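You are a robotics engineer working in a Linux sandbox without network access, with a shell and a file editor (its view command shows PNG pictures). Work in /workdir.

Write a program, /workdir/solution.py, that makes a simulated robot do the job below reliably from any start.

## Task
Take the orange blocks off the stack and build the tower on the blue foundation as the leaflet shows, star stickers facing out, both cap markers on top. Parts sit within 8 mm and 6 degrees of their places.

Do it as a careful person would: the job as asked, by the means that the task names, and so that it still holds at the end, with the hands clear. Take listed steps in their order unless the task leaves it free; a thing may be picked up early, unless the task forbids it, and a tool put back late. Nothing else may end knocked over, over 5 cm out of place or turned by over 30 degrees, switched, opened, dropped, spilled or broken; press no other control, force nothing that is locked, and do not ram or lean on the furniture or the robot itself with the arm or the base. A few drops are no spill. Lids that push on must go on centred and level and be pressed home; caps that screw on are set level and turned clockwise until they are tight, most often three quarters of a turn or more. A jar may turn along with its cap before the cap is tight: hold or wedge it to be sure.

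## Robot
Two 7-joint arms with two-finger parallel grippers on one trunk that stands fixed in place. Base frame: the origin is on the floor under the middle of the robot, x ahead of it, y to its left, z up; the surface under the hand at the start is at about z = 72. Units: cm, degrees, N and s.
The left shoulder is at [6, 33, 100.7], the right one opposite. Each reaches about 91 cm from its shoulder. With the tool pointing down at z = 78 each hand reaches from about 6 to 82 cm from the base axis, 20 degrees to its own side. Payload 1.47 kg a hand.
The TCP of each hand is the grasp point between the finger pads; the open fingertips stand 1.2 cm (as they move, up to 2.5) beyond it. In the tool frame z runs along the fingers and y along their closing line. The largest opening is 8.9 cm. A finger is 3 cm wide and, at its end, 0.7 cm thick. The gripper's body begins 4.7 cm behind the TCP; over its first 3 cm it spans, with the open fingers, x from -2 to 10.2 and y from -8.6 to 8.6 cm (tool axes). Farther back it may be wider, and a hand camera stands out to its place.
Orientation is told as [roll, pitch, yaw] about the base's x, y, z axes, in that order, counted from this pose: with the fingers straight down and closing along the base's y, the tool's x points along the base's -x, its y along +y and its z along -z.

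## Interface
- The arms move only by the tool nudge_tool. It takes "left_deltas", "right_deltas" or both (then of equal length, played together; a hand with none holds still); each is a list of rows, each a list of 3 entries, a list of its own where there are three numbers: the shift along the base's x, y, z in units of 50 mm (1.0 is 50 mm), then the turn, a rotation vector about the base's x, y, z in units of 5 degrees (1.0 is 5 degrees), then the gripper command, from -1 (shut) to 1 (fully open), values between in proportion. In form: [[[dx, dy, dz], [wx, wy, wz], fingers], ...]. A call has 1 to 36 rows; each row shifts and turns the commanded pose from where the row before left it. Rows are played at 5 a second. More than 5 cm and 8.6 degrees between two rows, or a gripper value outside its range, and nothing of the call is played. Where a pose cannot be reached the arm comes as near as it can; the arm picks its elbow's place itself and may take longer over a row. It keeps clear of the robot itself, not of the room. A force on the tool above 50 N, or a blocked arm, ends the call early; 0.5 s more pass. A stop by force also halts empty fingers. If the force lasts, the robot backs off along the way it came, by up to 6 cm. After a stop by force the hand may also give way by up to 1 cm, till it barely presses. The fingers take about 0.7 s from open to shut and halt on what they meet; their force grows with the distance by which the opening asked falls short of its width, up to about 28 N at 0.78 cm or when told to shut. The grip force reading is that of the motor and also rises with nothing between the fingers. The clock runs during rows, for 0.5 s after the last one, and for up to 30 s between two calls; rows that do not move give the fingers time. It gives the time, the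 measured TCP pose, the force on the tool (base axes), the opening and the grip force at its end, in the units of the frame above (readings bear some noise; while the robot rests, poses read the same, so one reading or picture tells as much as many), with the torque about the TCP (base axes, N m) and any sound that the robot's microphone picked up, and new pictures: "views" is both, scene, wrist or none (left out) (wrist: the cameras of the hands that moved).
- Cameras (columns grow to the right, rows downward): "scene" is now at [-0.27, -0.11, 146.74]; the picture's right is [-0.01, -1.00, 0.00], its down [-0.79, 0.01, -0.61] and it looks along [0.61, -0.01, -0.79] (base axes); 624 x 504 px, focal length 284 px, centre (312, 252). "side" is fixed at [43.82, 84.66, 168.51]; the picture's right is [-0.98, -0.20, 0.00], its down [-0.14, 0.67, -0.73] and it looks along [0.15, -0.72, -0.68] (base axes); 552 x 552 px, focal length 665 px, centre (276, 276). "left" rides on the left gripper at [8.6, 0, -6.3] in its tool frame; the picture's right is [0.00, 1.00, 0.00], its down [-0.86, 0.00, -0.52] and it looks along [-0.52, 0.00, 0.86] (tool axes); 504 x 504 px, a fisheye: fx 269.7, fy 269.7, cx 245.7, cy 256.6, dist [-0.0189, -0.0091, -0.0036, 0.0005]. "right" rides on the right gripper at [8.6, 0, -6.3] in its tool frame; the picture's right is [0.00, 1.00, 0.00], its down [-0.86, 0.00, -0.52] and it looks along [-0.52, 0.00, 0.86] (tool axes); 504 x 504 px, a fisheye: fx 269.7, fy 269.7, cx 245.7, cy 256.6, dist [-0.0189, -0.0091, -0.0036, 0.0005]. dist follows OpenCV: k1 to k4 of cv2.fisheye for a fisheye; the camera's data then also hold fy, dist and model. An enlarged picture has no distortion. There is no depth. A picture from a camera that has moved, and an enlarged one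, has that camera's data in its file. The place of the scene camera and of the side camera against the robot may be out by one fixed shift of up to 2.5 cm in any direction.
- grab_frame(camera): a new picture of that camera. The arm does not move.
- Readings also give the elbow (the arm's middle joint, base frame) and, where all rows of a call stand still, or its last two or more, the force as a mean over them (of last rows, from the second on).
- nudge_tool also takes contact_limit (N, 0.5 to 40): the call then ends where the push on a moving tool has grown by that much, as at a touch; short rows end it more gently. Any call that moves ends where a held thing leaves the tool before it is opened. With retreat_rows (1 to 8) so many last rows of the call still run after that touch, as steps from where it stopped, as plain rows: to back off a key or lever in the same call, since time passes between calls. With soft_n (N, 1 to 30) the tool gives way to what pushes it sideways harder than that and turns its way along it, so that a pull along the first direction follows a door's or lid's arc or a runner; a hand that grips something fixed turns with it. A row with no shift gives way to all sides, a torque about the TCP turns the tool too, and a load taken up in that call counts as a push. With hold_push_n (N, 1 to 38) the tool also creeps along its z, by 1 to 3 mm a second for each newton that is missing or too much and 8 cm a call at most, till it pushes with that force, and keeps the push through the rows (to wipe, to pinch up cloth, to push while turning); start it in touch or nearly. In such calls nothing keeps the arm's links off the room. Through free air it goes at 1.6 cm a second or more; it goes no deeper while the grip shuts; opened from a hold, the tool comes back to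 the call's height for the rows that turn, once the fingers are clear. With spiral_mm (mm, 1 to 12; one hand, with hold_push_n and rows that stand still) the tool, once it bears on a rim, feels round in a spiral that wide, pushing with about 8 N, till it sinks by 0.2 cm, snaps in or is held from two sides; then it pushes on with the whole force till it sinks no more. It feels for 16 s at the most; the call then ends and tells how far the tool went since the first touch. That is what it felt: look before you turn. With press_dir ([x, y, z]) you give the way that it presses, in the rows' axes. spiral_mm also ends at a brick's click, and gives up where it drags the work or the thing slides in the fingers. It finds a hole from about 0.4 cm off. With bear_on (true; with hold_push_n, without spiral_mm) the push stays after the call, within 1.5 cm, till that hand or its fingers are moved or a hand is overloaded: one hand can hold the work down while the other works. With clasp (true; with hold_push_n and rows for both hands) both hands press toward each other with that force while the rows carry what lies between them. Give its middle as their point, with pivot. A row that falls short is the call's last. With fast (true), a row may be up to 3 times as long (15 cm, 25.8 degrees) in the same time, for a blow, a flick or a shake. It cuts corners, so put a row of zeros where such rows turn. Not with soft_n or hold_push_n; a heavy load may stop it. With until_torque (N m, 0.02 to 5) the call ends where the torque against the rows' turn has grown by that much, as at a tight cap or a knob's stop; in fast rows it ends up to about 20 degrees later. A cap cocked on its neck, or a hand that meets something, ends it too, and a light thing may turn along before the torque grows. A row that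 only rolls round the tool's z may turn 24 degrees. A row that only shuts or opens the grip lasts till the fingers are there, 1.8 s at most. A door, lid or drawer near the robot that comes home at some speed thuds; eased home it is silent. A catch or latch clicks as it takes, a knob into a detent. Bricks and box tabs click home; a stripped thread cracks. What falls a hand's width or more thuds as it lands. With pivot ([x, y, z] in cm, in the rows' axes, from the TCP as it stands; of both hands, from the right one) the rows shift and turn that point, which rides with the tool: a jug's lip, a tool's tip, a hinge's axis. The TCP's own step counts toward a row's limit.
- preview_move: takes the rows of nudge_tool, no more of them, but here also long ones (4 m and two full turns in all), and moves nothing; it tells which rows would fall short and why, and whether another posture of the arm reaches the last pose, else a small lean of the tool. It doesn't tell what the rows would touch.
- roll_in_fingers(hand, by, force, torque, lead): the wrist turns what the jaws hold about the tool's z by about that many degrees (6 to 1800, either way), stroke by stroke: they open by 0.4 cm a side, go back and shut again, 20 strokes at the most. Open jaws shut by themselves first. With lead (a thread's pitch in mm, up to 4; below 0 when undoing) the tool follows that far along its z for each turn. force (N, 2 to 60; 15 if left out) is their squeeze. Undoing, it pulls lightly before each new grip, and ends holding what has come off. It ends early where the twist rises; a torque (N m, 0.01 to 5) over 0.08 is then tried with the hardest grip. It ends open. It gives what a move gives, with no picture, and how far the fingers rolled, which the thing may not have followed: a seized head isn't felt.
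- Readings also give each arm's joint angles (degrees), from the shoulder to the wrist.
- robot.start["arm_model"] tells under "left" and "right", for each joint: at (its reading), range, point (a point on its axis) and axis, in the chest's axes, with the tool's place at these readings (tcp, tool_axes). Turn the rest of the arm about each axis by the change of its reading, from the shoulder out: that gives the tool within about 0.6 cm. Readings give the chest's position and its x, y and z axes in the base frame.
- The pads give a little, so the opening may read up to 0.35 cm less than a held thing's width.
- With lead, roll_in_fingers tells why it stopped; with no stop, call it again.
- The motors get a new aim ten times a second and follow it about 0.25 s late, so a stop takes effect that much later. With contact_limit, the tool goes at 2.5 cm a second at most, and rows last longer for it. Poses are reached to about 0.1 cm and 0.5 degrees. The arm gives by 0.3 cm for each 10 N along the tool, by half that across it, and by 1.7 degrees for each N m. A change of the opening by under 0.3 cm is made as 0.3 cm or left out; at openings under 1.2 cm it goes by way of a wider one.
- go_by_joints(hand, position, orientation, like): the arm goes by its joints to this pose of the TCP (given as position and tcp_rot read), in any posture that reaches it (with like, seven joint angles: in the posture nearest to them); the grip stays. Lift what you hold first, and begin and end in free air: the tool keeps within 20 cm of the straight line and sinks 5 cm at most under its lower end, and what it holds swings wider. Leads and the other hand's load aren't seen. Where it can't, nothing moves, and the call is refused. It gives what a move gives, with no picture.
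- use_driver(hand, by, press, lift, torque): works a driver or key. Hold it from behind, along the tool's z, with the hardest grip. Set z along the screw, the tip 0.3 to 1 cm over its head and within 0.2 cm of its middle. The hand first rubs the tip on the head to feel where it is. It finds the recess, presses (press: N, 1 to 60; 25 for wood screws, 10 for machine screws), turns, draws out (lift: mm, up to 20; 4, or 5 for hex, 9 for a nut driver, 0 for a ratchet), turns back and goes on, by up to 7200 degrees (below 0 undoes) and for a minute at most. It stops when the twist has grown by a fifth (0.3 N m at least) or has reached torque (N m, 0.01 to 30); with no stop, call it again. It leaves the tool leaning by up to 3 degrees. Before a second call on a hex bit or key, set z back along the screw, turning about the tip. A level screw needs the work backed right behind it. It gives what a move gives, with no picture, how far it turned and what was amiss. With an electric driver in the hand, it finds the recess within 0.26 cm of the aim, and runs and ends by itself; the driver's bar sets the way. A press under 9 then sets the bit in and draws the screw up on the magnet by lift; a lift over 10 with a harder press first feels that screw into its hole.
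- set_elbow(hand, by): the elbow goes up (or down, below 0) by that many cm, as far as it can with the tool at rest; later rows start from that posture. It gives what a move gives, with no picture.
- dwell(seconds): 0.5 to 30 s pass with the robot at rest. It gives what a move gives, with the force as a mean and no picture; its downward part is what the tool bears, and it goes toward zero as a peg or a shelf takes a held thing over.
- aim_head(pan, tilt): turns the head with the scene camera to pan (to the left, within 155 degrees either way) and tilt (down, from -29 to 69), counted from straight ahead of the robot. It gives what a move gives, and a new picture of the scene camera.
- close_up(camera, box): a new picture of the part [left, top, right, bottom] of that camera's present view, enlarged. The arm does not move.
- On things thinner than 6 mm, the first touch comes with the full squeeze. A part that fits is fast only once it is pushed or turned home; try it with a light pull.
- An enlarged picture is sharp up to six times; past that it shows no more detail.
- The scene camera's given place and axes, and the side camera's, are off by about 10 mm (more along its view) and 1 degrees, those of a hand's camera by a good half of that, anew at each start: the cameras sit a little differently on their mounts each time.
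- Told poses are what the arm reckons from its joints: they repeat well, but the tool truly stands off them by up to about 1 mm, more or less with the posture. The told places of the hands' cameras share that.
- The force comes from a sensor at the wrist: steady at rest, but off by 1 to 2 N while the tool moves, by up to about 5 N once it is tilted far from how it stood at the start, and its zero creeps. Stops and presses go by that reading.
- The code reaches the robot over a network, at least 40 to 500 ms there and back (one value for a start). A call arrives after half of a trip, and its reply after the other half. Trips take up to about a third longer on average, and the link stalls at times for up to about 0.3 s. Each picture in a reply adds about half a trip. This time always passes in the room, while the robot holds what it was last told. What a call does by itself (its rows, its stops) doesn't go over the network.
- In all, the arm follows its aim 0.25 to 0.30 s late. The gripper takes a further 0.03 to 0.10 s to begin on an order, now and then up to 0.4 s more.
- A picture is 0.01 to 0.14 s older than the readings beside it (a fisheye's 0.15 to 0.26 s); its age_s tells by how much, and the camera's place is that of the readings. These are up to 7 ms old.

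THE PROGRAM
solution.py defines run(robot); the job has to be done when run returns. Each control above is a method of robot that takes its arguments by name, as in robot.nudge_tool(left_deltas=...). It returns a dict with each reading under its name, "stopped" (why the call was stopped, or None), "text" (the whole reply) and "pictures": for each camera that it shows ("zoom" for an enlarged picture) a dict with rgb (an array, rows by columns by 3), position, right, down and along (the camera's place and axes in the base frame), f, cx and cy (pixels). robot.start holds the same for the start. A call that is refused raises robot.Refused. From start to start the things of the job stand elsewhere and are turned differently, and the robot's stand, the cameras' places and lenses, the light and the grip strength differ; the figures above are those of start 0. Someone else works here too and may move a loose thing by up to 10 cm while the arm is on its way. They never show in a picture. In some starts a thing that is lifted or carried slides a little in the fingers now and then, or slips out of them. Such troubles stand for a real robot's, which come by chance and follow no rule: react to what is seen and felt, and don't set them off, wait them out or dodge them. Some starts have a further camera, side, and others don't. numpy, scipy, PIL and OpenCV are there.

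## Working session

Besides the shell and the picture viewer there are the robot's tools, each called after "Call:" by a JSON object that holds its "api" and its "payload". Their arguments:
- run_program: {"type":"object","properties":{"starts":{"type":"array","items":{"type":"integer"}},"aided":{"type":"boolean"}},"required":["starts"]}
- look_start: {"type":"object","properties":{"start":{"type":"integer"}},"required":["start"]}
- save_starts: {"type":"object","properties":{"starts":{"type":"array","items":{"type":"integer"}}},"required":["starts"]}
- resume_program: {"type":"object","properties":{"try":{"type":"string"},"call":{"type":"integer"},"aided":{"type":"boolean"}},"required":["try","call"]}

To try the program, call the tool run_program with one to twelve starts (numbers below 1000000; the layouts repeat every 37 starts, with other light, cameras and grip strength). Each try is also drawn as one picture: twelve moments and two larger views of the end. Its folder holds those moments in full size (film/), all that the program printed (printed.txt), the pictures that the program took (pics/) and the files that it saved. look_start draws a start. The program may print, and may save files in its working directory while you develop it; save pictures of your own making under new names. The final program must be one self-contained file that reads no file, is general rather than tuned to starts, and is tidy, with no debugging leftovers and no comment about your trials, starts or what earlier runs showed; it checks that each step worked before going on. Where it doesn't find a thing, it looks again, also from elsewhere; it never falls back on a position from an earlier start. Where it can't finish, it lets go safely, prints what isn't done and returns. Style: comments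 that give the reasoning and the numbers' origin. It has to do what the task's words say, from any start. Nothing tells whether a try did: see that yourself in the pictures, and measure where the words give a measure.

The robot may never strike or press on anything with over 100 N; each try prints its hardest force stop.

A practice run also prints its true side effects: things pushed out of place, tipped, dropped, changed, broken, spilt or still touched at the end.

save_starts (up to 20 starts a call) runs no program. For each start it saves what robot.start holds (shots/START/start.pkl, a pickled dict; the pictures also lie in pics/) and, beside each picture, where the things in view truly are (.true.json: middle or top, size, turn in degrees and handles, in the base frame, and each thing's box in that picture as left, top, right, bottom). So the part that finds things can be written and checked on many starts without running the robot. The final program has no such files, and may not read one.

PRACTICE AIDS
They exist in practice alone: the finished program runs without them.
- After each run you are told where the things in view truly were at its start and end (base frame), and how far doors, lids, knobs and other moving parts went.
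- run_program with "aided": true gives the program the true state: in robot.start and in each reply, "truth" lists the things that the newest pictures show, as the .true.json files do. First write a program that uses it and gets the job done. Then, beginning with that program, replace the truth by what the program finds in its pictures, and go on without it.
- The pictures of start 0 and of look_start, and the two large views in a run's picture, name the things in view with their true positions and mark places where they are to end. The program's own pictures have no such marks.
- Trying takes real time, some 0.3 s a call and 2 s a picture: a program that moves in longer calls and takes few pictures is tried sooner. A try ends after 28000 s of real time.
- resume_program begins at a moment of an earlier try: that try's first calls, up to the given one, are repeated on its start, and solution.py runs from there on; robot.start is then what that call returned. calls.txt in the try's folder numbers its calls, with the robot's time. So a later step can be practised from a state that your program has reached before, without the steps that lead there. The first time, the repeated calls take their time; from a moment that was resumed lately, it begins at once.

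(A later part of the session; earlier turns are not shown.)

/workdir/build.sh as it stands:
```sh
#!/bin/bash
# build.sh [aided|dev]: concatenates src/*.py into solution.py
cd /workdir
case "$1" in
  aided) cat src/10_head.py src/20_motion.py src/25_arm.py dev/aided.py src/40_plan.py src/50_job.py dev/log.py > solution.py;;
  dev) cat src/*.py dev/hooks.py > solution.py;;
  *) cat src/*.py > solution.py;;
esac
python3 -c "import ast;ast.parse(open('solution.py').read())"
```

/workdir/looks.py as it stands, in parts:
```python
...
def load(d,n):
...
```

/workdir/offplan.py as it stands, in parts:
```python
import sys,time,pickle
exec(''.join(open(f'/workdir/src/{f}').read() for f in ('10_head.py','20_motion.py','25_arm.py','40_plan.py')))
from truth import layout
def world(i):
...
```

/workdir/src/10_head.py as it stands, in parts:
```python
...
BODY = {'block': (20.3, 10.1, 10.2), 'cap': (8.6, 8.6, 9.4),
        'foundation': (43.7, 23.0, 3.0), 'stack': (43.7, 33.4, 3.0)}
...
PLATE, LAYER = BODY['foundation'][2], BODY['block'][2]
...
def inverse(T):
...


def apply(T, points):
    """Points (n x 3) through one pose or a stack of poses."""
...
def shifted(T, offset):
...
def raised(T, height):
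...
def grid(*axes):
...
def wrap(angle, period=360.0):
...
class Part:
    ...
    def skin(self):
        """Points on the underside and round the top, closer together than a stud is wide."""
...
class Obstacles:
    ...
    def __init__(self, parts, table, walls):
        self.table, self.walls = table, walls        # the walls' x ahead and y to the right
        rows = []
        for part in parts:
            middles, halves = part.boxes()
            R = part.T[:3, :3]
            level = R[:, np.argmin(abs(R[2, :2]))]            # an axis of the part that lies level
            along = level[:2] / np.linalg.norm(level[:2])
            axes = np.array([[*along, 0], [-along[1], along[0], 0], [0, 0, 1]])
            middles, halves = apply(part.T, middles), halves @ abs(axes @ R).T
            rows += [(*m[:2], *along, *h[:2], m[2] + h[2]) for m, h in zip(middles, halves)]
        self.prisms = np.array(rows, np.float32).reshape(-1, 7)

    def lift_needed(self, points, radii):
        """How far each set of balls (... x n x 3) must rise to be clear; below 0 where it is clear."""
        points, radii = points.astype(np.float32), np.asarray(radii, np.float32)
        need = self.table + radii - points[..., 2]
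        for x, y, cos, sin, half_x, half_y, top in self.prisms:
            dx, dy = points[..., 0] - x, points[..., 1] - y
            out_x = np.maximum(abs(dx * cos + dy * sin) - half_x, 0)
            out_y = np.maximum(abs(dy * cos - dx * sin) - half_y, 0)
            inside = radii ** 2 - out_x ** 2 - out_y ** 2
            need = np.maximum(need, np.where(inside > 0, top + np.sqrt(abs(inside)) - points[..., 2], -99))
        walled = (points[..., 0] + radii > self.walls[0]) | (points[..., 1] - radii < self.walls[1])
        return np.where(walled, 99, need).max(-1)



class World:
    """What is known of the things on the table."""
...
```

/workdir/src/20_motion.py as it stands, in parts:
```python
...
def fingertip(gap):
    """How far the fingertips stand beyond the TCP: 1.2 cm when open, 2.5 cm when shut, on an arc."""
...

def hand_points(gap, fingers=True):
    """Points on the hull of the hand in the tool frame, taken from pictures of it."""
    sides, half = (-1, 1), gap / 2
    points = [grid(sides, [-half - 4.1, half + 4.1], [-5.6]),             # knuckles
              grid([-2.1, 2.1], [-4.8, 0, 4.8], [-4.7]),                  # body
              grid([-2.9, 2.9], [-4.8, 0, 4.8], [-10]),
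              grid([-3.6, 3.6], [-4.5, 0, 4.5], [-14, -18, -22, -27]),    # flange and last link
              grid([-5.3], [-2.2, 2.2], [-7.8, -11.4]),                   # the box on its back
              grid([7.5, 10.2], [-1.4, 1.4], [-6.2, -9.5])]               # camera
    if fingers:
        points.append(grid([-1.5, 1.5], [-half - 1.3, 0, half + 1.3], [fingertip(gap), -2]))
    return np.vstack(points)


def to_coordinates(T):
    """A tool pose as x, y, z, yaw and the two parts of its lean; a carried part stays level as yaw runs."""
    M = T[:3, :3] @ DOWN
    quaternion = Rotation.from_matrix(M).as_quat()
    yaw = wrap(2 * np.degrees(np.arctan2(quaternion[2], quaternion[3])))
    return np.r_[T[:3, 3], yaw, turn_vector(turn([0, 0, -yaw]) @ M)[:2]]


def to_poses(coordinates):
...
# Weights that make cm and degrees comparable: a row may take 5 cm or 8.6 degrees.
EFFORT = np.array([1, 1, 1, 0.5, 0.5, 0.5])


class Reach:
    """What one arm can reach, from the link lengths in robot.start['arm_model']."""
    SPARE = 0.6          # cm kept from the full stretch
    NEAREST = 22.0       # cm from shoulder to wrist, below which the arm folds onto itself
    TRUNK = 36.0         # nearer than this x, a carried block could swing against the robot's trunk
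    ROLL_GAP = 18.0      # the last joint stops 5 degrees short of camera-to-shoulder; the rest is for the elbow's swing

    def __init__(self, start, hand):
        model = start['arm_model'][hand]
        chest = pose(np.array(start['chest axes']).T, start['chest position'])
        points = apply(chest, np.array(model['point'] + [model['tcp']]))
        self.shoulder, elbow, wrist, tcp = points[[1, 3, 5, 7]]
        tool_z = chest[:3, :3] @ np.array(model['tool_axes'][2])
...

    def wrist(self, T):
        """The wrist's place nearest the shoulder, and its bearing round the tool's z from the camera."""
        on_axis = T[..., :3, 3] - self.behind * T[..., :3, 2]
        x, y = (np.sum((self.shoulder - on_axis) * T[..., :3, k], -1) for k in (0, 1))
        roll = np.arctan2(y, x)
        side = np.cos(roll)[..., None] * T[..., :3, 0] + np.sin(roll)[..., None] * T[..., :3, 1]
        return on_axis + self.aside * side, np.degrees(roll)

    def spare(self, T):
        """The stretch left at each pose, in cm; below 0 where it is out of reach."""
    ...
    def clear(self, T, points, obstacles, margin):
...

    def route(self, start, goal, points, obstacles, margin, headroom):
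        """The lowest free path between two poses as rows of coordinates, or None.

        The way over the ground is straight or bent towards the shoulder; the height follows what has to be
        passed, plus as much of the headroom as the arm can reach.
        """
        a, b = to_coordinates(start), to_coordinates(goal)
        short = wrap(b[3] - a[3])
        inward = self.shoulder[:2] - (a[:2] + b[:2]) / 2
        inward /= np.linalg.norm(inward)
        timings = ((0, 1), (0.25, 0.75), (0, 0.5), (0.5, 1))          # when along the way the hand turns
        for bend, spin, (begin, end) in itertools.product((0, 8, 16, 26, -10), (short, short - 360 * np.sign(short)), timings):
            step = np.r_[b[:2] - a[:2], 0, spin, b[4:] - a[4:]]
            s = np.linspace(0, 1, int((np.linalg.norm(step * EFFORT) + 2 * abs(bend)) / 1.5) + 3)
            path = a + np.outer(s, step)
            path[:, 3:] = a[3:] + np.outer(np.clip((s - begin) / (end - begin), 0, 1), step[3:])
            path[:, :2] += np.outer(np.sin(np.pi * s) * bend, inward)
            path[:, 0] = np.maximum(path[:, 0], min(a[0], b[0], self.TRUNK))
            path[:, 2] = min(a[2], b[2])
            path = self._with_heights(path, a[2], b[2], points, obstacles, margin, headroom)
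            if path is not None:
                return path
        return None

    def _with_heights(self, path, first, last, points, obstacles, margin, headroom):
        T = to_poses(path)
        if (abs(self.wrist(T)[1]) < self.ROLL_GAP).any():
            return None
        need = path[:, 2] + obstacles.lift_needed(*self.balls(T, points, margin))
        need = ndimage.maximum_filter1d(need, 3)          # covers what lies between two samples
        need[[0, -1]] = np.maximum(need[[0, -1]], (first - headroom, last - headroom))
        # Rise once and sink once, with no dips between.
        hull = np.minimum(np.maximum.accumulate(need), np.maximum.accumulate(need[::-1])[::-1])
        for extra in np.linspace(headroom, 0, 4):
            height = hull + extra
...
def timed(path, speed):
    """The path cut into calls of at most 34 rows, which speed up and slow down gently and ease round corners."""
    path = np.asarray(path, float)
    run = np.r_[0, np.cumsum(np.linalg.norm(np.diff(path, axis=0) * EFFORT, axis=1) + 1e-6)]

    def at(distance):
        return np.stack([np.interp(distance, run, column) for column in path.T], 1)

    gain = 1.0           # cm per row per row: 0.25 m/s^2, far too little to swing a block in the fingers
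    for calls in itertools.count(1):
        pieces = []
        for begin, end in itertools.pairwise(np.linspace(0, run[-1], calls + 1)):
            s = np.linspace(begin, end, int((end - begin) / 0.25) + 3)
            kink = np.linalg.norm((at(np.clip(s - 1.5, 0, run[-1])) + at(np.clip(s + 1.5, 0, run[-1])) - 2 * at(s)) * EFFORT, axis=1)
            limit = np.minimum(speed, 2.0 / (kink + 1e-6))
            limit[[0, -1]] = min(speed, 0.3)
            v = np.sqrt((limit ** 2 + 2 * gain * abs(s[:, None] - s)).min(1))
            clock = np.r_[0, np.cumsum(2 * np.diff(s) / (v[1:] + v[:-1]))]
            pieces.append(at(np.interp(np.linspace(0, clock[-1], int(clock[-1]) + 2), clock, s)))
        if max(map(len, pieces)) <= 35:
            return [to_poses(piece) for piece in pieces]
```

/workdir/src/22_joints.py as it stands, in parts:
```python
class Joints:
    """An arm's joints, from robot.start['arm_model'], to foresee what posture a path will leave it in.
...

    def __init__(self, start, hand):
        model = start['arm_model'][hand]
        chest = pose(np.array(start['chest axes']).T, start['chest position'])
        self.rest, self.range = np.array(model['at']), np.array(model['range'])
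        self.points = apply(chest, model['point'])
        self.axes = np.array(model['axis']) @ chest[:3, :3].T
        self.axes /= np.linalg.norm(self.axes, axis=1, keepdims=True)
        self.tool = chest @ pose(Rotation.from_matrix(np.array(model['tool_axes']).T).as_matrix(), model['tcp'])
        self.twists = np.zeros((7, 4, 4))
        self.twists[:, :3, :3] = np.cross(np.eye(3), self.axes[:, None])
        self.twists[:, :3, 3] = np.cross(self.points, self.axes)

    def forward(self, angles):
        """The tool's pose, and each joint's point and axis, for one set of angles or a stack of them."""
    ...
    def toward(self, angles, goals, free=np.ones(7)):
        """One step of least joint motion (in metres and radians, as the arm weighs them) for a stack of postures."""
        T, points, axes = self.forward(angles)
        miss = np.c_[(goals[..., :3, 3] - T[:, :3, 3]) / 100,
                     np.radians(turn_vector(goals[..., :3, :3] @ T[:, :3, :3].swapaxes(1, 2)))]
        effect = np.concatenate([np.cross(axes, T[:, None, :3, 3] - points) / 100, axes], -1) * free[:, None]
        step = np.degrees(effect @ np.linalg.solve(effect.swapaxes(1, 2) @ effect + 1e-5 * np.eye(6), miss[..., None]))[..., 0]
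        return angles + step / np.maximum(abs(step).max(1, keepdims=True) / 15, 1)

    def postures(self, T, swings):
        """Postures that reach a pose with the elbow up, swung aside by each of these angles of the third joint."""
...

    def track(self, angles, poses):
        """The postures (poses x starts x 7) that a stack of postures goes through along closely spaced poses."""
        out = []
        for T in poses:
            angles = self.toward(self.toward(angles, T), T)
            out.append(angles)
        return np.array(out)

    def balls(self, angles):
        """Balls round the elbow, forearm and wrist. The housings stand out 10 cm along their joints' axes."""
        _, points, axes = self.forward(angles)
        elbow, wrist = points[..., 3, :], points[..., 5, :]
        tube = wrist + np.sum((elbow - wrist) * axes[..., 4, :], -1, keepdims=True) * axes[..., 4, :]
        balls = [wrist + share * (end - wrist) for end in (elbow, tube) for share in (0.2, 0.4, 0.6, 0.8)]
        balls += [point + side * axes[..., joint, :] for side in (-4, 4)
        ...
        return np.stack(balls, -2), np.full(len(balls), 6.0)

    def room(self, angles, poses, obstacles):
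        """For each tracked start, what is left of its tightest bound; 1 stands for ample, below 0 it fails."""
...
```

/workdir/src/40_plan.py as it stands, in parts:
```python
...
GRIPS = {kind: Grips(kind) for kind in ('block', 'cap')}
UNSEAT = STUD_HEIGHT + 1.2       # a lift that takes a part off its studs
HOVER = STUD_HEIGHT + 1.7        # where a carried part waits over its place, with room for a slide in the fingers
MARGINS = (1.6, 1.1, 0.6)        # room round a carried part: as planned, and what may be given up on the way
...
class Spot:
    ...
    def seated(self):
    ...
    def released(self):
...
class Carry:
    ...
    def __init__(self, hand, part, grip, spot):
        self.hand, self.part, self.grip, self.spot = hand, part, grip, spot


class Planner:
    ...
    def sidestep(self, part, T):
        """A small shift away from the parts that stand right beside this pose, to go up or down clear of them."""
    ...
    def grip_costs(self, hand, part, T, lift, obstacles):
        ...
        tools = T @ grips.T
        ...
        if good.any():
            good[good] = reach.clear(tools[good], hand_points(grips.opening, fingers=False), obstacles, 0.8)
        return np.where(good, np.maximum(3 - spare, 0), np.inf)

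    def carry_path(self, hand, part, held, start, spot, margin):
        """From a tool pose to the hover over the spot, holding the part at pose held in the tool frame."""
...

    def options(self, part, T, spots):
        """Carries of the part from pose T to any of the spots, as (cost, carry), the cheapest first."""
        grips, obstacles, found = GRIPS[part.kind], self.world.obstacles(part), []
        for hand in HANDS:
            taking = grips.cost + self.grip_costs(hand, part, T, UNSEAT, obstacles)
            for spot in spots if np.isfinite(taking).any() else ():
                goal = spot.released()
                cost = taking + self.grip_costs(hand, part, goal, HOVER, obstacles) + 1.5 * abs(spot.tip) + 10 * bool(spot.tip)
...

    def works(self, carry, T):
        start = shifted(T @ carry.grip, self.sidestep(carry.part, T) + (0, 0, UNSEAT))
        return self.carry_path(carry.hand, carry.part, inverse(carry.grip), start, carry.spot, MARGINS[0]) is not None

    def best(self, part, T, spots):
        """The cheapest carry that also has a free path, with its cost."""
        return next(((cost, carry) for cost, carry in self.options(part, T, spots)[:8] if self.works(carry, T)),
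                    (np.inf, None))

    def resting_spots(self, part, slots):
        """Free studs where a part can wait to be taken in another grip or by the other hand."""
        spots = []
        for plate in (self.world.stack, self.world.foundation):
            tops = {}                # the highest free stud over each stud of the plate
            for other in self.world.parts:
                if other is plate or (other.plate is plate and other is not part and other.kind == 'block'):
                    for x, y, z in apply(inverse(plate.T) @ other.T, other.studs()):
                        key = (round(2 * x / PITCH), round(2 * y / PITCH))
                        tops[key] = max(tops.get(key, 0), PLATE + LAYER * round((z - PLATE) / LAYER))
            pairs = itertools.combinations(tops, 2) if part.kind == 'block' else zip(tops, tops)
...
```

View /workdir/v/m.png

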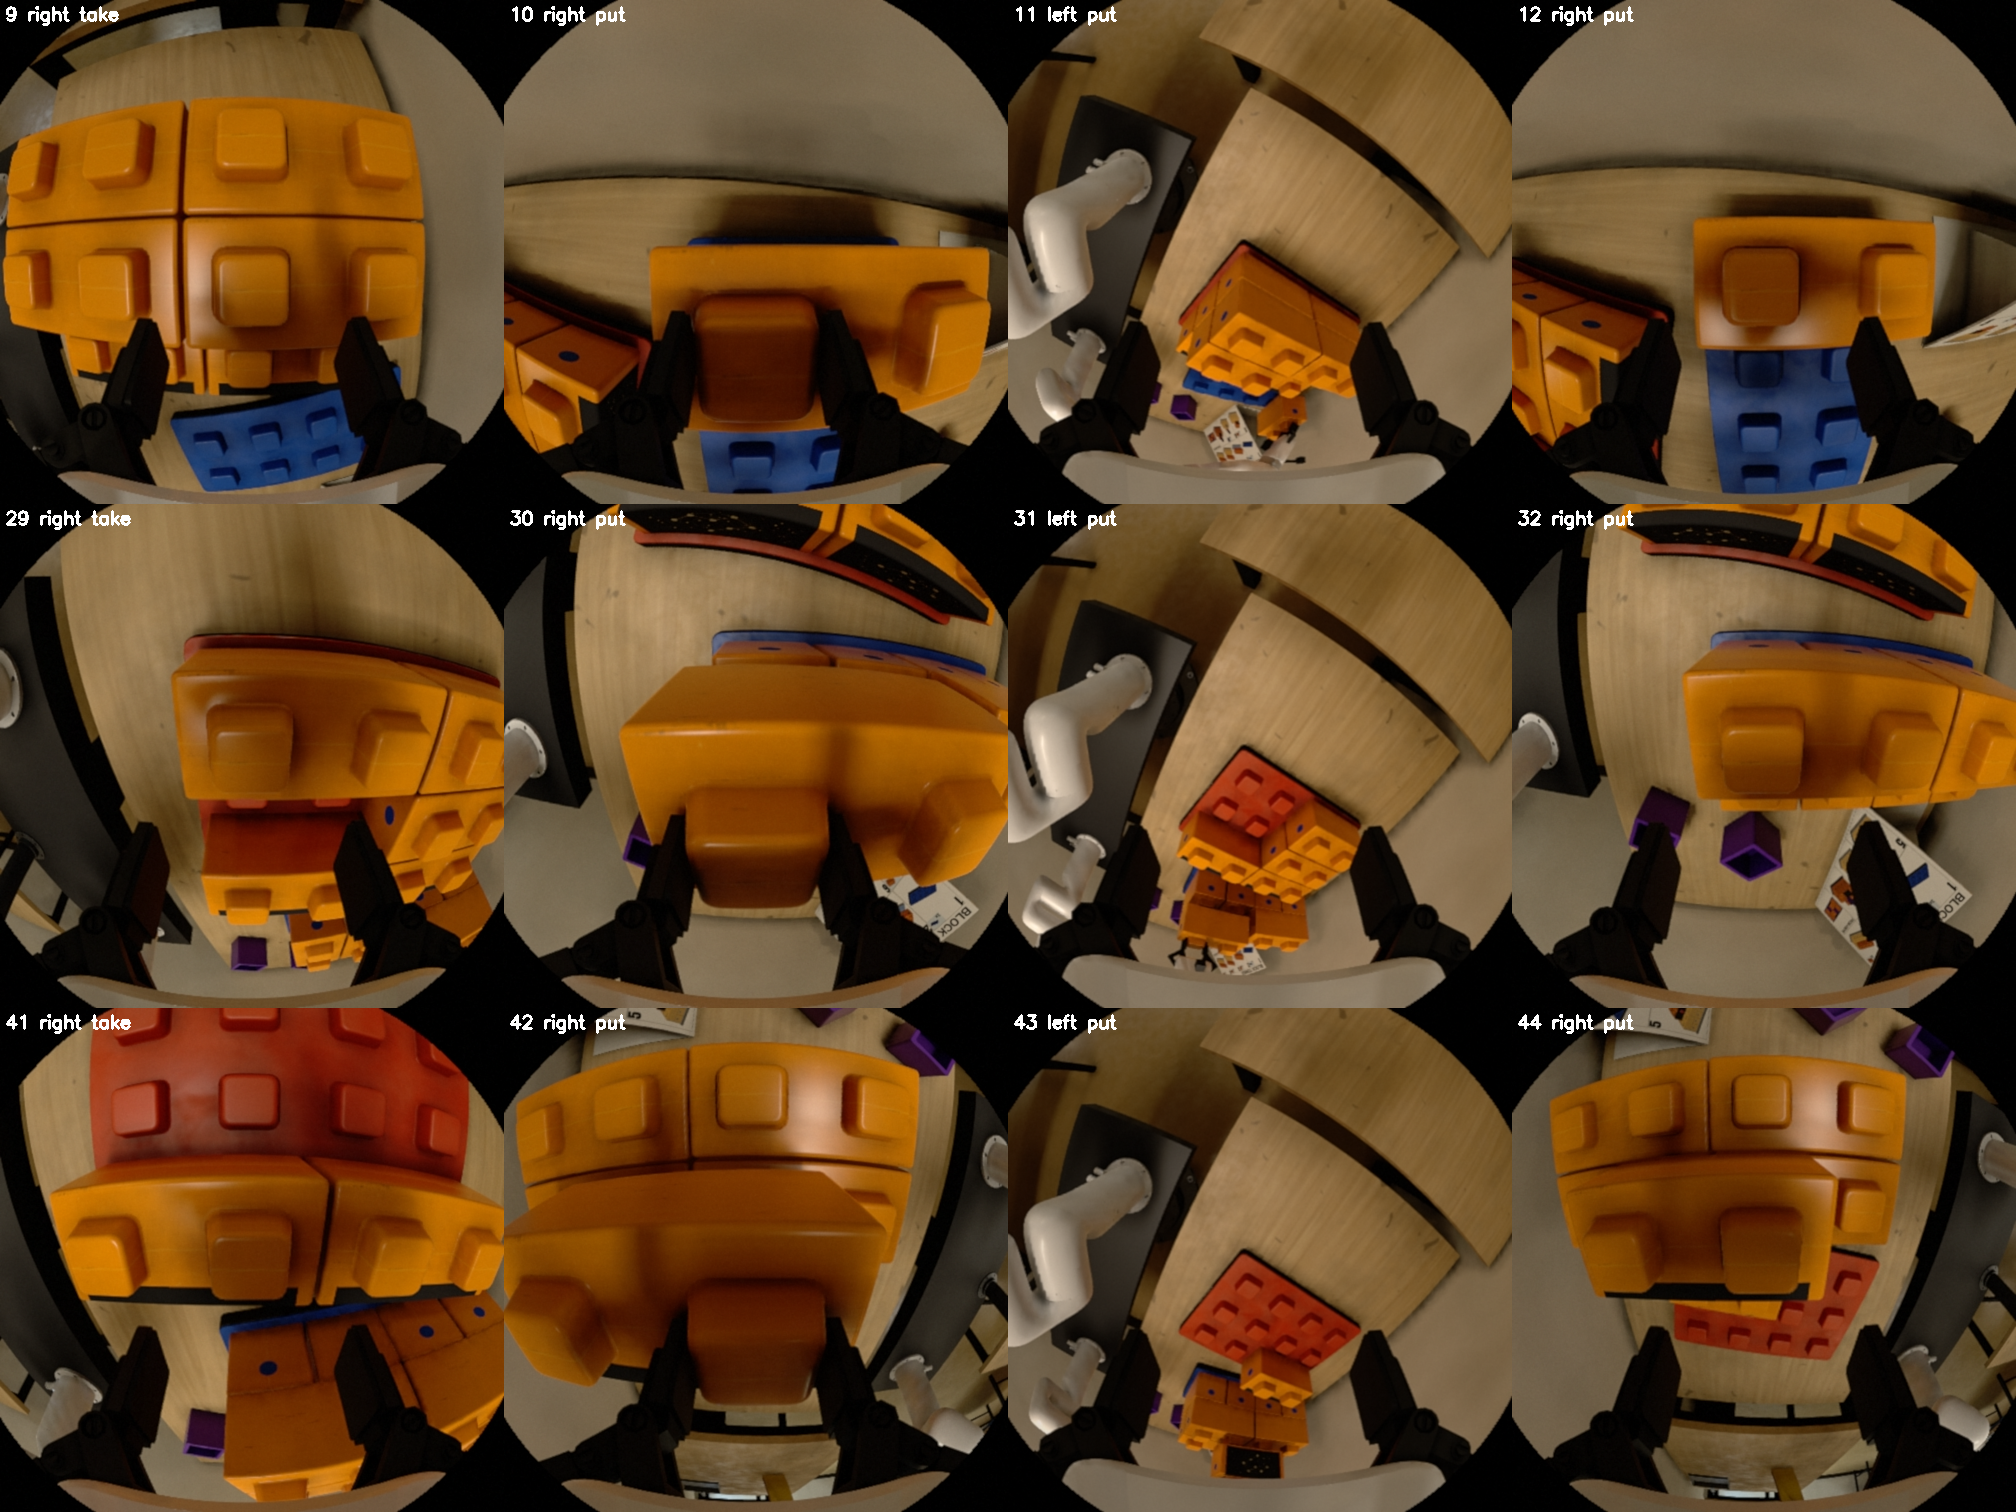

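```bash
cd /workdir && python3 - <<'E'
import pickle,numpy as np
np.set_printoptions(precision=0,suppress=True,linewidth=170)
for i in range(37):
    s=pickle.load(open(f'shots/{i}/start.pkl','rb'))
    print(i,*[np.array(s[k]) for k in('left_position','left_tcp_rot','left_joint angles','right_position','right_tcp_rot','right_joint angles')])
E
```

```text
0 [ 34.  62. 115.] [ 0.  0. -0.] [-40. -13.  -5.  99.  -1.  93. 135.] [ 43. -17. 107.] [0. 0. 0.] [  73.  -21.  -41.  115.  -14.   82. -144.]
1 [ 31.  64. 114.] [ 0.  0. -0.] [-53. -13.   2. 102.   0.  92. 129.] [ 37. -13. 118.] [0. 0. 0.] [  58.  -18.  -19.   99.   -6.   98. -141.]
2 [ 38.   8. 118.] [0. 0. 0.] [  41.  -10.   -3.   93.   -1.   98. -142.] [ 35. -18. 110.] [ 0. -0. -0.] [  68.  -34.  -28.  121.  -15.   90. -136.]
3 [ 32.  63. 111.] [0. 0. 0.] [-46. -15.  -3. 109.  -1.  86. 132.] [ 37. -13. 109.] [-0.  0.  0.] [  57.  -23.  -19.  117.   -8.   85. -140.]
4 [ 46.  66. 105.] [0. 0. 0.] [-29.   7. -11.  95.   1.  78. 139.] [ 44. -26. 113.] [ 0.  0. -0.] [  90.  -39.  -52.  106.  -30.   99. -140.]
5 [ 32.  63. 115.] [-0.  0. -0.] [-51. -13.   2. 100.   0.  93. 131.] [ 37. -12. 117.] [0. 0. 0.] [  57.  -18.  -18.  101.   -6.   96. -141.]
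6 [ 33.  62. 112.] [0. 0. 0.] [-22. -16. -21. 107.  -6.  87. 138.] [ 36. -16. 115.] [0. 0. 0.] [  62.  -26.  -22.  110.  -10.   94. -140.]
7 [ 38.  27. 112.] [0. 0. 0.] [  54.  -34.  -29.  118.  -16.   93. -151.] [ 43. -33. 110.] [0. 0. 0.] [  87.  -52.  -52.  112.  -39.  102. -141.]
8 [ 40.  54. 109.] [0. 0. 0.] [-65. -17.  27. 112.   8.  83. 140.] [ 38. -27. 108.] [ 0. -0.  0.] [  73.  -45.  -40.  124.  -27.   93. -139.]
9 [ 34.  19. 111.] [0. 0. 0.] [  60.  -34.  -23.  121.  -12.   91. -139.] [ 43. -33. 110.] [ 0.  0. -0.] [  87.  -52.  -53.  112.  -39.  102. -141.]
10 [ 38.  11. 112.] [0. 0. 0.] [  56.  -18.  -17.  110.   -5.   88. -140.] [ 43. -33. 112.] [ 0. -0. -0.] [-65. -32.  46. 110.  23.  93. 158.]
11 [ 33.  62. 108.] [-0. -0.  0.] [-49. -15.   1. 114.   0.  81. 132.] [ 36. -15. 114.] [0. 0. 0.] [  62.  -25.  -22.  111.   -9.   92. -139.]
12 [ 32.  64. 112.] [0. 0. 0.] [-43. -14.  -6. 106.  -2.  88. 131.] [ 36. -14. 114.] [0. 0. 0.] [  58.  -23.  -19.  110.   -7.   92. -141.]
13 [ 46.  65. 110.] [ 0.  0. -0.] [-37.   8.  -2.  86.   0.  86. 141.] [ 35. -17. 111.] [ 0.  0. -0.] [  68.  -32.  -28.  118.  -14.   90. -136.]
14 [ 33.  62. 113.] [0. 0. 0.] [-49. -14.   2. 106.   0.  88. 133.] [ 38. -11. 107.] [ 0. -0. -0.] [  47.  -18.  -10.  118.   -3.   80. -142.]
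15 [ 30.  65. 117.] [0. 0. 0.] [-30. -13. -19.  97.  -4.  95. 131.] [ 37. -12. 118.] [0. 0. 0.] [  57.  -17.  -18.   99.   -5.   98. -141.]
16 [ 39.  55. 111.] [0. 0. 0.] [-44. -15.   8. 108.   2.  86. 144.] [ 37. -28. 112.] [-0.  0. -0.] [  75.  -47.  -39.  119.  -28.  100. -138.]
17 [ 30.  65. 111.] [-0.  0.  0.] [-25. -16. -23. 109.  -6.  86. 133.] [ 46.  -7. 113.] [0. 0. 0.] [  29.    1.    4.   89.   -0.   90. -147.]
18 [ 33.  63. 111.] [0. 0. 0.] [-50. -15.   1. 110.   0.  85. 132.] [ 38. -10. 115.] [-0.  0.  0.] [  45.  -15.   -8.  103.   -2.   92. -142.]
19 [ 38.  10. 116.] [ 0. -0.  0.] [  38.  -14.   -2.  100.   -0.   94. -144.] [ 37. -28. 110.] [0. 0. 0.] [  74.  -47.  -39.  121.  -27.   97. -139.]
20 [ 31.  64. 109.] [0. 0. 0.] [-49. -15.  -2. 113.  -1.  82. 129.] [ 38. -11. 117.] [ 0.  0. -0.] [  48.  -14.  -10.   97.   -2.   97. -142.]
21 [ 27.  67. 117.] [0. 0. 0.] [-42. -12. -14.  96.  -3.  96. 124.] [ 39.  -1. 117.] [ 0.  0. -1.] [  39.   -0.    5.   84.    0.   97. -136.]
22 [ 33.  62. 113.] [-0.  0.  0.] [-30. -14. -15. 105.  -4.  89. 136.] [ 37. -14. 112.] [0. 0. 0.] [  62.  -24.  -23.  112.   -9.   90. -139.]
23 [ 32.  64. 114.] [0. 0. 0.] [-48. -13.  -2. 103.  -0.  91. 130.] [ 38.  -8. 115.] [-0.  0.  0.] [  42.  -12.   -4.  100.   -1.   92. -142.]
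24 [ 45.  67. 107.] [-0.  0.  0.] [-29.   8. -13.  90.   2.  82. 138.] [ 36. -15. 114.] [ 0. -0.  0.] [  56.  -25.  -19.  112.   -8.   92. -141.]
25 [ 33.  63. 116.] [ 0.  0. -0.] [-50. -12.   2.  98.   0.  94. 131.] [ 36. -15. 111.] [ 0. -0.  0.] [  57.  -27.  -20.  117.   -9.   88. -140.]
26 [ 37.  28. 108.] [0. 0. 0.] [  74.  -49.  -40.  125.  -29.   96. -138.] [ 37. -13. 109.] [-0.  0.  0.] [  57.  -22.  -19.  118.   -7.   84. -140.]
27 [ 27.  67. 109.] [0. 0. 0.] [-59. -15.   1. 113.   0.  82. 122.] [ 32.  -3. 116.] [-0.  0.  0.] [  45.  -13.    3.   98.    1.   95. -132.]
28 [ 33.  63. 107.] [0. 0. 0.] [-46. -15.  -2. 116.  -1.  79. 132.] [ 36. -14. 114.] [0. 0. 0.] [  58.  -23.  -19.  110.   -8.   92. -141.]
29 [ 31.  65. 111.] [0. 0. 0.] [-53. -15.   1. 109.   0.  85. 128.] [ 38. -10. 113.] [0. 0. 0.] [  52.  -16.  -13.  106.   -4.   89. -141.]
30 [ 32.  63. 117.] [0. 0. 0.] [-30. -12. -16.  96.  -3.  96. 134.] [ 37. -13. 111.] [0. 0. 0.] [  56.  -22.  -18.  114.   -7.   87. -140.]
31 [ 34.  19. 113.] [0. 0. 0.] [  73.  -37.  -30.  118.  -18.   95. -133.] [ 39.  -6. 108.] [-0.  0.  0.] [  36.  -10.    3.  110.    1.   80. -141.]
32 [ 35.  61. 117.] [0. 0. 0.] [-29. -12. -12.  96.  -2.  96. 139.] [ 35. -17. 116.] [ 0.  0. -0.] [  70.  -30.  -28.  108.  -13.   98. -136.]
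33 [ 45.  67. 105.] [0. 0. 0.] [-26.   8. -16.  95.   2.  78. 138.] [ 34. -19. 112.] [-0. -0.  0.] [  64.  -35.  -25.  119.  -14.   93. -138.]
34 [ 35.  61. 113.] [ 0.  0. -0.] [-35. -14.  -8. 104.  -2.  90. 138.] [ 55. -33. 110.] [ 0.  0. -0.] [ 107.  -34.  -82.   91.  -33.   94. -155.]
35 [ 39.  25. 109.] [0. 0. 0.] [  52.  -31.  -28.  120.  -14.   87. -151.] [ 38.  -8. 116.] [0. 0. 0.] [  39.  -11.   -1.   97.   -0.   93. -142.]
36 [ 32.  63. 114.] [-0.  0. -0.] [-47. -13.  -2. 102.  -0.  92. 131.] [ 37. -12. 109.] [0. 0. 0.] [  56.  -21.  -18.  117.   -6.   83. -140.]
```

```bash
cd /workdir && python3 - <<'E'
import re
p='src/10_head.py'; s=open(p).read()
s=s.replace("""        self.prisms = np.array(rows, np.float32).reshape(-1, 7)
""","""        self.prisms = np.array(rows, np.float32).reshape(-1, 7)
        self.top = self.prisms[:, 6].max(initial=table)
""")
s=s.replace("""        return np.where(walled, 99, need).max(-1)



""","""        return np.where(walled, 99, need).max(-1)


""")
open(p,'w').write(s)

p='src/20_motion.py'; s=open(p).read()
a=s.index("def hand_points"); b=s.index("def to_coordinates")
s=s[:a]+'''def body_points(gap):
    """Points on the hull of the hand in the tool frame, taken from pictures of it; the fingers are left out."""
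    return np.vstack([grid([-1, 1], [-gap / 2 - 4.1, gap / 2 + 4.1], [-5.6]),       # knuckles
                      grid([-2.1, 2.1], [-4.8, 0, 4.8], [-4.7]),                    # body
                      grid([-2.9, 2.9], [-4.8, 0, 4.8], [-10]),
                      grid([-3.6, 3.6], [-4.5, 0, 4.5], [-14, -18, -22, -27]),      # flange and last link
                      grid([-5.3], [-2.2, 2.2], [-7.8, -11.4]),                     # the box on its back
                      grid([7.5, 10.2], [-1.4, 1.4], [-6.2, -9.5])])                # camera


def finger_points(gap):
    return grid([-1.5, 1.5], [-gap / 2 - 1.1, 0, gap / 2 + 1.1], [fingertip(gap), -2])


def hand_points(gap):
    return np.vstack([body_points(gap), finger_points(gap)])


'''+s[b:]
s=s.replace('''EFFORT = np.array([1, 1, 1, 0.5, 0.5, 0.5])

''','''EFFORT = np.array([1, 1, 1, 0.5, 0.5, 0.5])


def measured(path):
    """The length of a path of coordinates, and a function that gives its points at any distances along it."""
    run = np.r_[0, np.cumsum(np.linalg.norm(np.diff(path, axis=0) * EFFORT, axis=1) + 1e-6)]
    return run[-1], lambda distance: np.stack([np.interp(distance, run, column) for column in path.T], 1)


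def along(path):
    """Poses about 2.5 cm apart along a path of coordinates."""
    length, at = measured(path)
    return to_poses(at(np.linspace(0, length, int(length / 2.5) + 2)))

''')
a=s.index("    def __init__(self, start, hand):\n        model = start['arm_model'][hand]"); b=s.index("    def wrist(self, T):")
s=s[:a]+'''    def __init__(self, start, hand):
        self.joints = Joints(start, hand)
        self.shoulder, elbow, wrist = self.joints.points[[1, 3, 5]]
        tool_z, tcp = self.joints.tool[:3, 2], self.joints.tool[:3, 3]
        self.upper, self.fore = np.linalg.norm(elbow - self.shoulder), np.linalg.norm(wrist - elbow)
        self.behind = (tcp - wrist) @ tool_z                 # the wrist lies this far behind the TCP ...
        self.aside = np.linalg.norm(tcp - wrist - self.behind * tool_z)    # ... and this far off its axis

'''+s[b:]
a=s.index("    def route(self"); b=s.index("        short = wrap(b[3] - a[3])")
s=s[:a]+'''    def perch(self, T, obstacles):
        """A pose over T, or nearer the shoulder, that is high enough to be left or reached by the joints.

        Such a move may sink by 5 cm, and the fingertips stand 2.5 cm lower still.
        """
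        T = raised(T, max(obstacles.top + 9 - T[2, 3], 0))
        outward = np.r_[T[:2, 3] - self.shoulder[:2], 0]
        radius = np.linalg.norm(outward)
        poses = shifted([T] * 20, np.outer(np.linspace(min(radius, 62), 30, 20) / radius - 1, outward))
        return poses[np.argmax(self.spare(poses) > 2)]

    def routes(self, start, goal, points, obstacles, margin, headroom):
        """Free paths between two poses as rows of coordinates, the plainest first.

        After the straight line come ways that are straight or bent over the ground, and as low as they can be:
        the height follows what has to be passed, plus as much of the headroom as the arm can reach.
        """
        a, b = to_coordinates(start), to_coordinates(goal)
'''+s[b:]
s=s.replace('''        inward = self.shoulder[:2] - (a[:2] + b[:2]) / 2
''','''        line = np.array([a, np.r_[b[:3], a[3] + short, b[4:]]])
        if (self.spare(along(line)) >= -0.2).all() and self.clear(along(line), points, obstacles, margin + 1).all():
            yield line
        inward = self.shoulder[:2] - (a[:2] + b[:2]) / 2
''')
s=s.replace('''            if path is not None:
                return path
        return None
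''','''            if path is not None:
                yield path

    def route(self, angles, start, goal, points, obstacles, margin, headroom):
        """The first free path that the arm can follow with ease from this posture, else the best one, or None."""
        best, most = None, -0.1
        for path in itertools.islice(self.routes(start, goal, points, obstacles, margin, headroom), 12):
            room = self.joints.room(angles[None], along(path), obstacles)[0]
            if room > most:
                best, most = path, room
            if most > 0.5:
                break
        return best
''')
s=s.replace('''    path = np.asarray(path, float)
    run = np.r_[0, np.cumsum(np.linalg.norm(np.diff(path, axis=0) * EFFORT, axis=1) + 1e-6)]

    def at(distance):
        return np.stack([np.interp(distance, run, column) for column in path.T], 1)

''','''    length, at = measured(path)
''')
s=s.replace("run[-1], calls + 1","length, calls + 1").replace("kink = np.linalg.norm((at(np.clip(s - 1.5, 0, run[-1])) + at(np.clip(s + 1.5, 0, run[-1])) - 2 * at(s)) * EFFORT, axis=1)","kink = np.linalg.norm((at(s - 1.5) + at(s + 1.5) - 2 * at(s)) * EFFORT, axis=1)")
open(p,'w').write(s)

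p='src/22_joints.py'; s=open(p).read()
a=s.index("    def track("); b=s.index("    def balls(")
s=s[:a]+s[b:]
a=s.index("    def room(")
s=s[:a]+'''    def room(self, starts, poses, obstacles):
        """How freely the arm gets along closely spaced poses from each posture: 1 is ample, below 0 it fails."""
        angles = [starts]
        for T in poses:
            angles.append(self.toward(self.toward(angles[-1], T), T))
        angles = np.array(angles[1:])
        ends = np.minimum(angles - self.range[:, 0], self.range[:, 1] - angles).min((0, 2))
        miss = np.linalg.norm(self.forward(angles)[0][..., :3, 3] - poses[:, None, :3, 3], axis=-1).max(0)
        whirl = abs(np.diff(angles[..., ::2], axis=0)).max((0, 2))     # large near a singular posture
        clearance = -obstacles.lift_needed(*self.balls(angles)).max(0)
        return np.min([(ends - 3) / 15, (0.8 - miss) / 0.5, (20 - whirl) / 10, clearance / 4, np.ones(len(ends))], 0)

    def posture(self, poses, obstacles):
        """The best posture from which to go along these poses, and its room."""
        swings = np.arange(-60, 61, 15)
        starts = self.postures(poses[0], swings)
        room = self.room(starts, poses, obstacles)
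        best = np.argmax(room - abs(swings) / 300)
        return starts[best], room[best]
'''
s=s.replace("keepdims=True) / 15, 1)","keepdims=True) / 20, 1)")
open(p,'w').write(s)

p='src/40_plan.py'; s=open(p).read()
s=s.replace('''            good[good] = reach.clear(tools[good], hand_points(grips.opening, fingers=False), obstacles, 0.8)
''','''            good[good] = (reach.clear(tools[good], body_points(grips.opening), obstacles, 0.8) &
                          reach.clear(tools[good], finger_points(grips.opening), obstacles, 0.1))
''')
a=s.index("    def carry_path("); b=s.index("    def options(")
s=s[:a]+'''    def errand(self, part, held, spot):
        """For a part held at this pose in the tool frame: the hover beside the spot, the load's hull, the obstacles."""
        hover = shifted(spot.released() @ inverse(held), self.sidestep(part, spot.seated()) + (0, 0, HOVER))
        return hover, np.vstack([hand_points(GRIPS[part.kind].width), apply(held, part.skin())]), self.world.obstacles(part)

'''+s[b:]
a=s.index("    def works("); b=s.index("    def best(")
s=s[:a]+'''    def works(self, carry, T):
        """Whether the arm gets through the whole carry, from its perch before to its perch after, in some posture."""
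        reach, grasp, held = self.reach[carry.hand], T @ carry.grip, inverse(carry.grip)
        hover, hull, obstacles = self.errand(carry.part, held, carry.spot)
        release = carry.spot.released() @ carry.grip
        lifted = shifted(grasp, self.sidestep(carry.part, T) + (0, 0, UNSEAT))
        empty = hand_points(GRIPS[carry.part.kind].opening)
        ways = [next(reach.routes(reach.perch(P, obstacles), raised(P, UNSEAT), empty, obstacles, 1.0, 3.0), None)
                for P in (grasp, release)]
        if ways[0] is None or ways[1] is None:
            return False
        for path in itertools.islice(reach.routes(lifted, hover, hull, obstacles, MARGINS[0], 1.5), 0, 12, 4):
            chain = np.vstack([along(ways[0]), [grasp], along(path), [release], along(ways[1][::-1])])
            carry.posture, room = reach.joints.posture(chain, obstacles)
            if room > 0.3:
                return True
        return False

'''+s[b:]
s=s.replace('''        self.hand, self.part, self.grip, self.spot = hand, part, grip, spot
''','''        self.hand, self.part, self.grip, self.spot = hand, part, grip, spot
        self.posture = None          # the joint angles to begin with, at the perch over the part
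''')
s=s.replace('''        grips, obstacles, found = GRIPS[part.kind], self.world.obstacles(part), []
''','''        grips, obstacles, found = GRIPS[part.kind], self.world.obstacles(part), []
        # A block that comes in tipped leans over its near end, so nothing may stand there.
        ends = grid([-BODY['block'][0] / 2, BODY['block'][0] / 2], [0], [LAYER])
        spots = [spot for spot in spots if not spot.tip or obstacles.lift_needed(apply(spot.released(), ends), 0.05) < 0]
''')
open(p,'w').write(s)
E
sed -i "s/'20_motion.py',/'20_motion.py','22_joints.py',/" offplan.py; sed -i 's#src/20_motion.py src/25#src/20_motion.py src/22_joints.py src/25#' build.sh
(python3 offplan.py $(seq 0 2 36) > /tmp/a.txt 2>&1 & python3 offplan.py $(seq 1 2 35) > /tmp/b.txt 2>&1; wait; sort -n /tmp/a.txt /tmp/b.txt)
```

```text
0  R50 L30 L0 L0 | L60 R20 | L50 L0 | L50 L40 | R20 R40 | 24.6s
1  R50 L40 L12 L0 | L60 R30 | L40 L0 | L50 L30 | R30 R40 | 22.1s
2  R12 L30 L0 L0 | R0 L0 | L20 R30 | R0 R0 | R0 R0 | 7.8s
3  L40 L20 L0 L0 | R30 L0 | R50 L0 | L30 L50 | R20 L30 | 8.3s
4  L0 L0 L30 L50 | R20 L30 | L30 L0 | R0 R30 | R0 R0 | 9.5s
5  R50 L50 L30 L0 | R40t16 L30 | L60 L12 | L60 L50 | R40 R30 | 43.1s
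6  L0 L0 L20 L50 | L50 L12 | L30 L0 | R12 L50 | R30 L30 | 9.8s
7  L0 L0 L0 L0 | L0 L0 | L0 L0 | L0 L0 | R0 R40 | 6.5s
8  R30 R0 R12 L0 | R0 R0 | R20 L20 | R0 R0 | R30 R0 | 11.4s
9  L0 L0 L0 L0 | L0 L0 | L0 L0 | L0 L0 | R0 R20 | 11.9s
10  R0 R30 L20 L0 | R0 L20 | R20 L0 | R0 R20 | R0 R0 | 9.1s
11  L20 L0 L0 L0 | R30 L12 | L0 L0 | R0 L20 | R20 R0 | 7.2s
12  L50 L20 L0 L0 | R50 L0 | R50 L0 | R20 L0> L40 | L30 R30 | 13.3s
13  cap R0>[53. -2.] R20 L30 L0 L0 | R12 L20 | R40 L0 | R0 R40 | R0 R0 | 16.3s
14  R40 L40 L20 L0 | L50t8 R30 | L50 L12 | L50 L40 | R40 R20 | 54.8s
15  R50 L30 L0 L0 | L0 R50 | L0 L0> R12 | L0> R30 R20 | R30 L40 | 12.3s
16  R30 R0 R30 L0 | R0 R20 | R30 L20 | R0 R0 | R0 R20 | 8.4s
17  L0 L0 L0 L30 | L20 L0 | L0 L0 | L20 L0 | R20 R0 | 7.9s
18  R40 L50 L30 L0 | L40 R30 | L50 L12 | L50 L40 | R40 R20 | 8.8s
19  R0 L20 L0 L0 | R0 R12 | L30 L0 | R0 R30 | R0 R0 | 6.9s
20  R40 L40 L20 L0 | L30 R40 | L0 L50 | L50 L40 | R40 R0 | 6.2s
21  L20 L0 L0 L0 | L0 L0 | L0 L0 | L0 L0 | L20 R0 | 10.8s
22  L0 L0 L0 L0 | L0 L20 | L0 L0 | R0 L0 | R0 R0 | 7.3s
23  L30 L0 L0 L0 | L40 L0 | L20 L0 | R0 L12 | R30 R0 | 7.5s
24  R20 L30 L0 L0 | R12 L30 | L30 L0 | R0 L30 | R20 R0 | 7.8s
25  R50 L40 L20 L0 | R50t8 L0 | R50t4 L20 | R40 L0> R50 | R40 R40 | 48.8s
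26  L30 L0 L0 L0 | L30 L0 | L50 L0 | L0 R0 | R20 R10 | 6.3s
27  L20 L0 L0 L0 | L0 L0 | L30 L0 | L0 L20 | L20 R30 | 11.3s
28  L40 L12 L0 L0 | R30 L0 | L50 L0 | L20 L40 | R0 R0 | 8.9s
29  L0 L0 L0 L0 | L0 L20 | L0 L0 | R0 L12 | R0 R0 | 7.2s
30  L40 L12 L0 L0 | R30 L0 | L50 L0 | L20 L40 | R0 R0 | 7.6s
31  L40 L20 L0 L0 | R40 L0 | R50 L0 | R0 L20 | L20 R30 | 9.5s
32  R20 L20 L0 L0 | R0 L20 | L20 L0 | R0 L30 | R20 R0 | 7.2s
33  R30 R20 L20 L0 | R12 R12 | R50 L0 | R0 R20 | R30 R20 | 13.9s
34  R0 L0 L0 L0 | R0 L0 | L0 L0 | R0 L0 | R0 R0 | 6.8s
35  L0 L0 L0 L20 | L0 L0 | L0 L30 | L0 L12 | R0 R0 | 9.5s
36  R40 L20 L0 L0 | R30 L0 | R40 L0 | L40 L50 | R30 R20 | 9.6s
```

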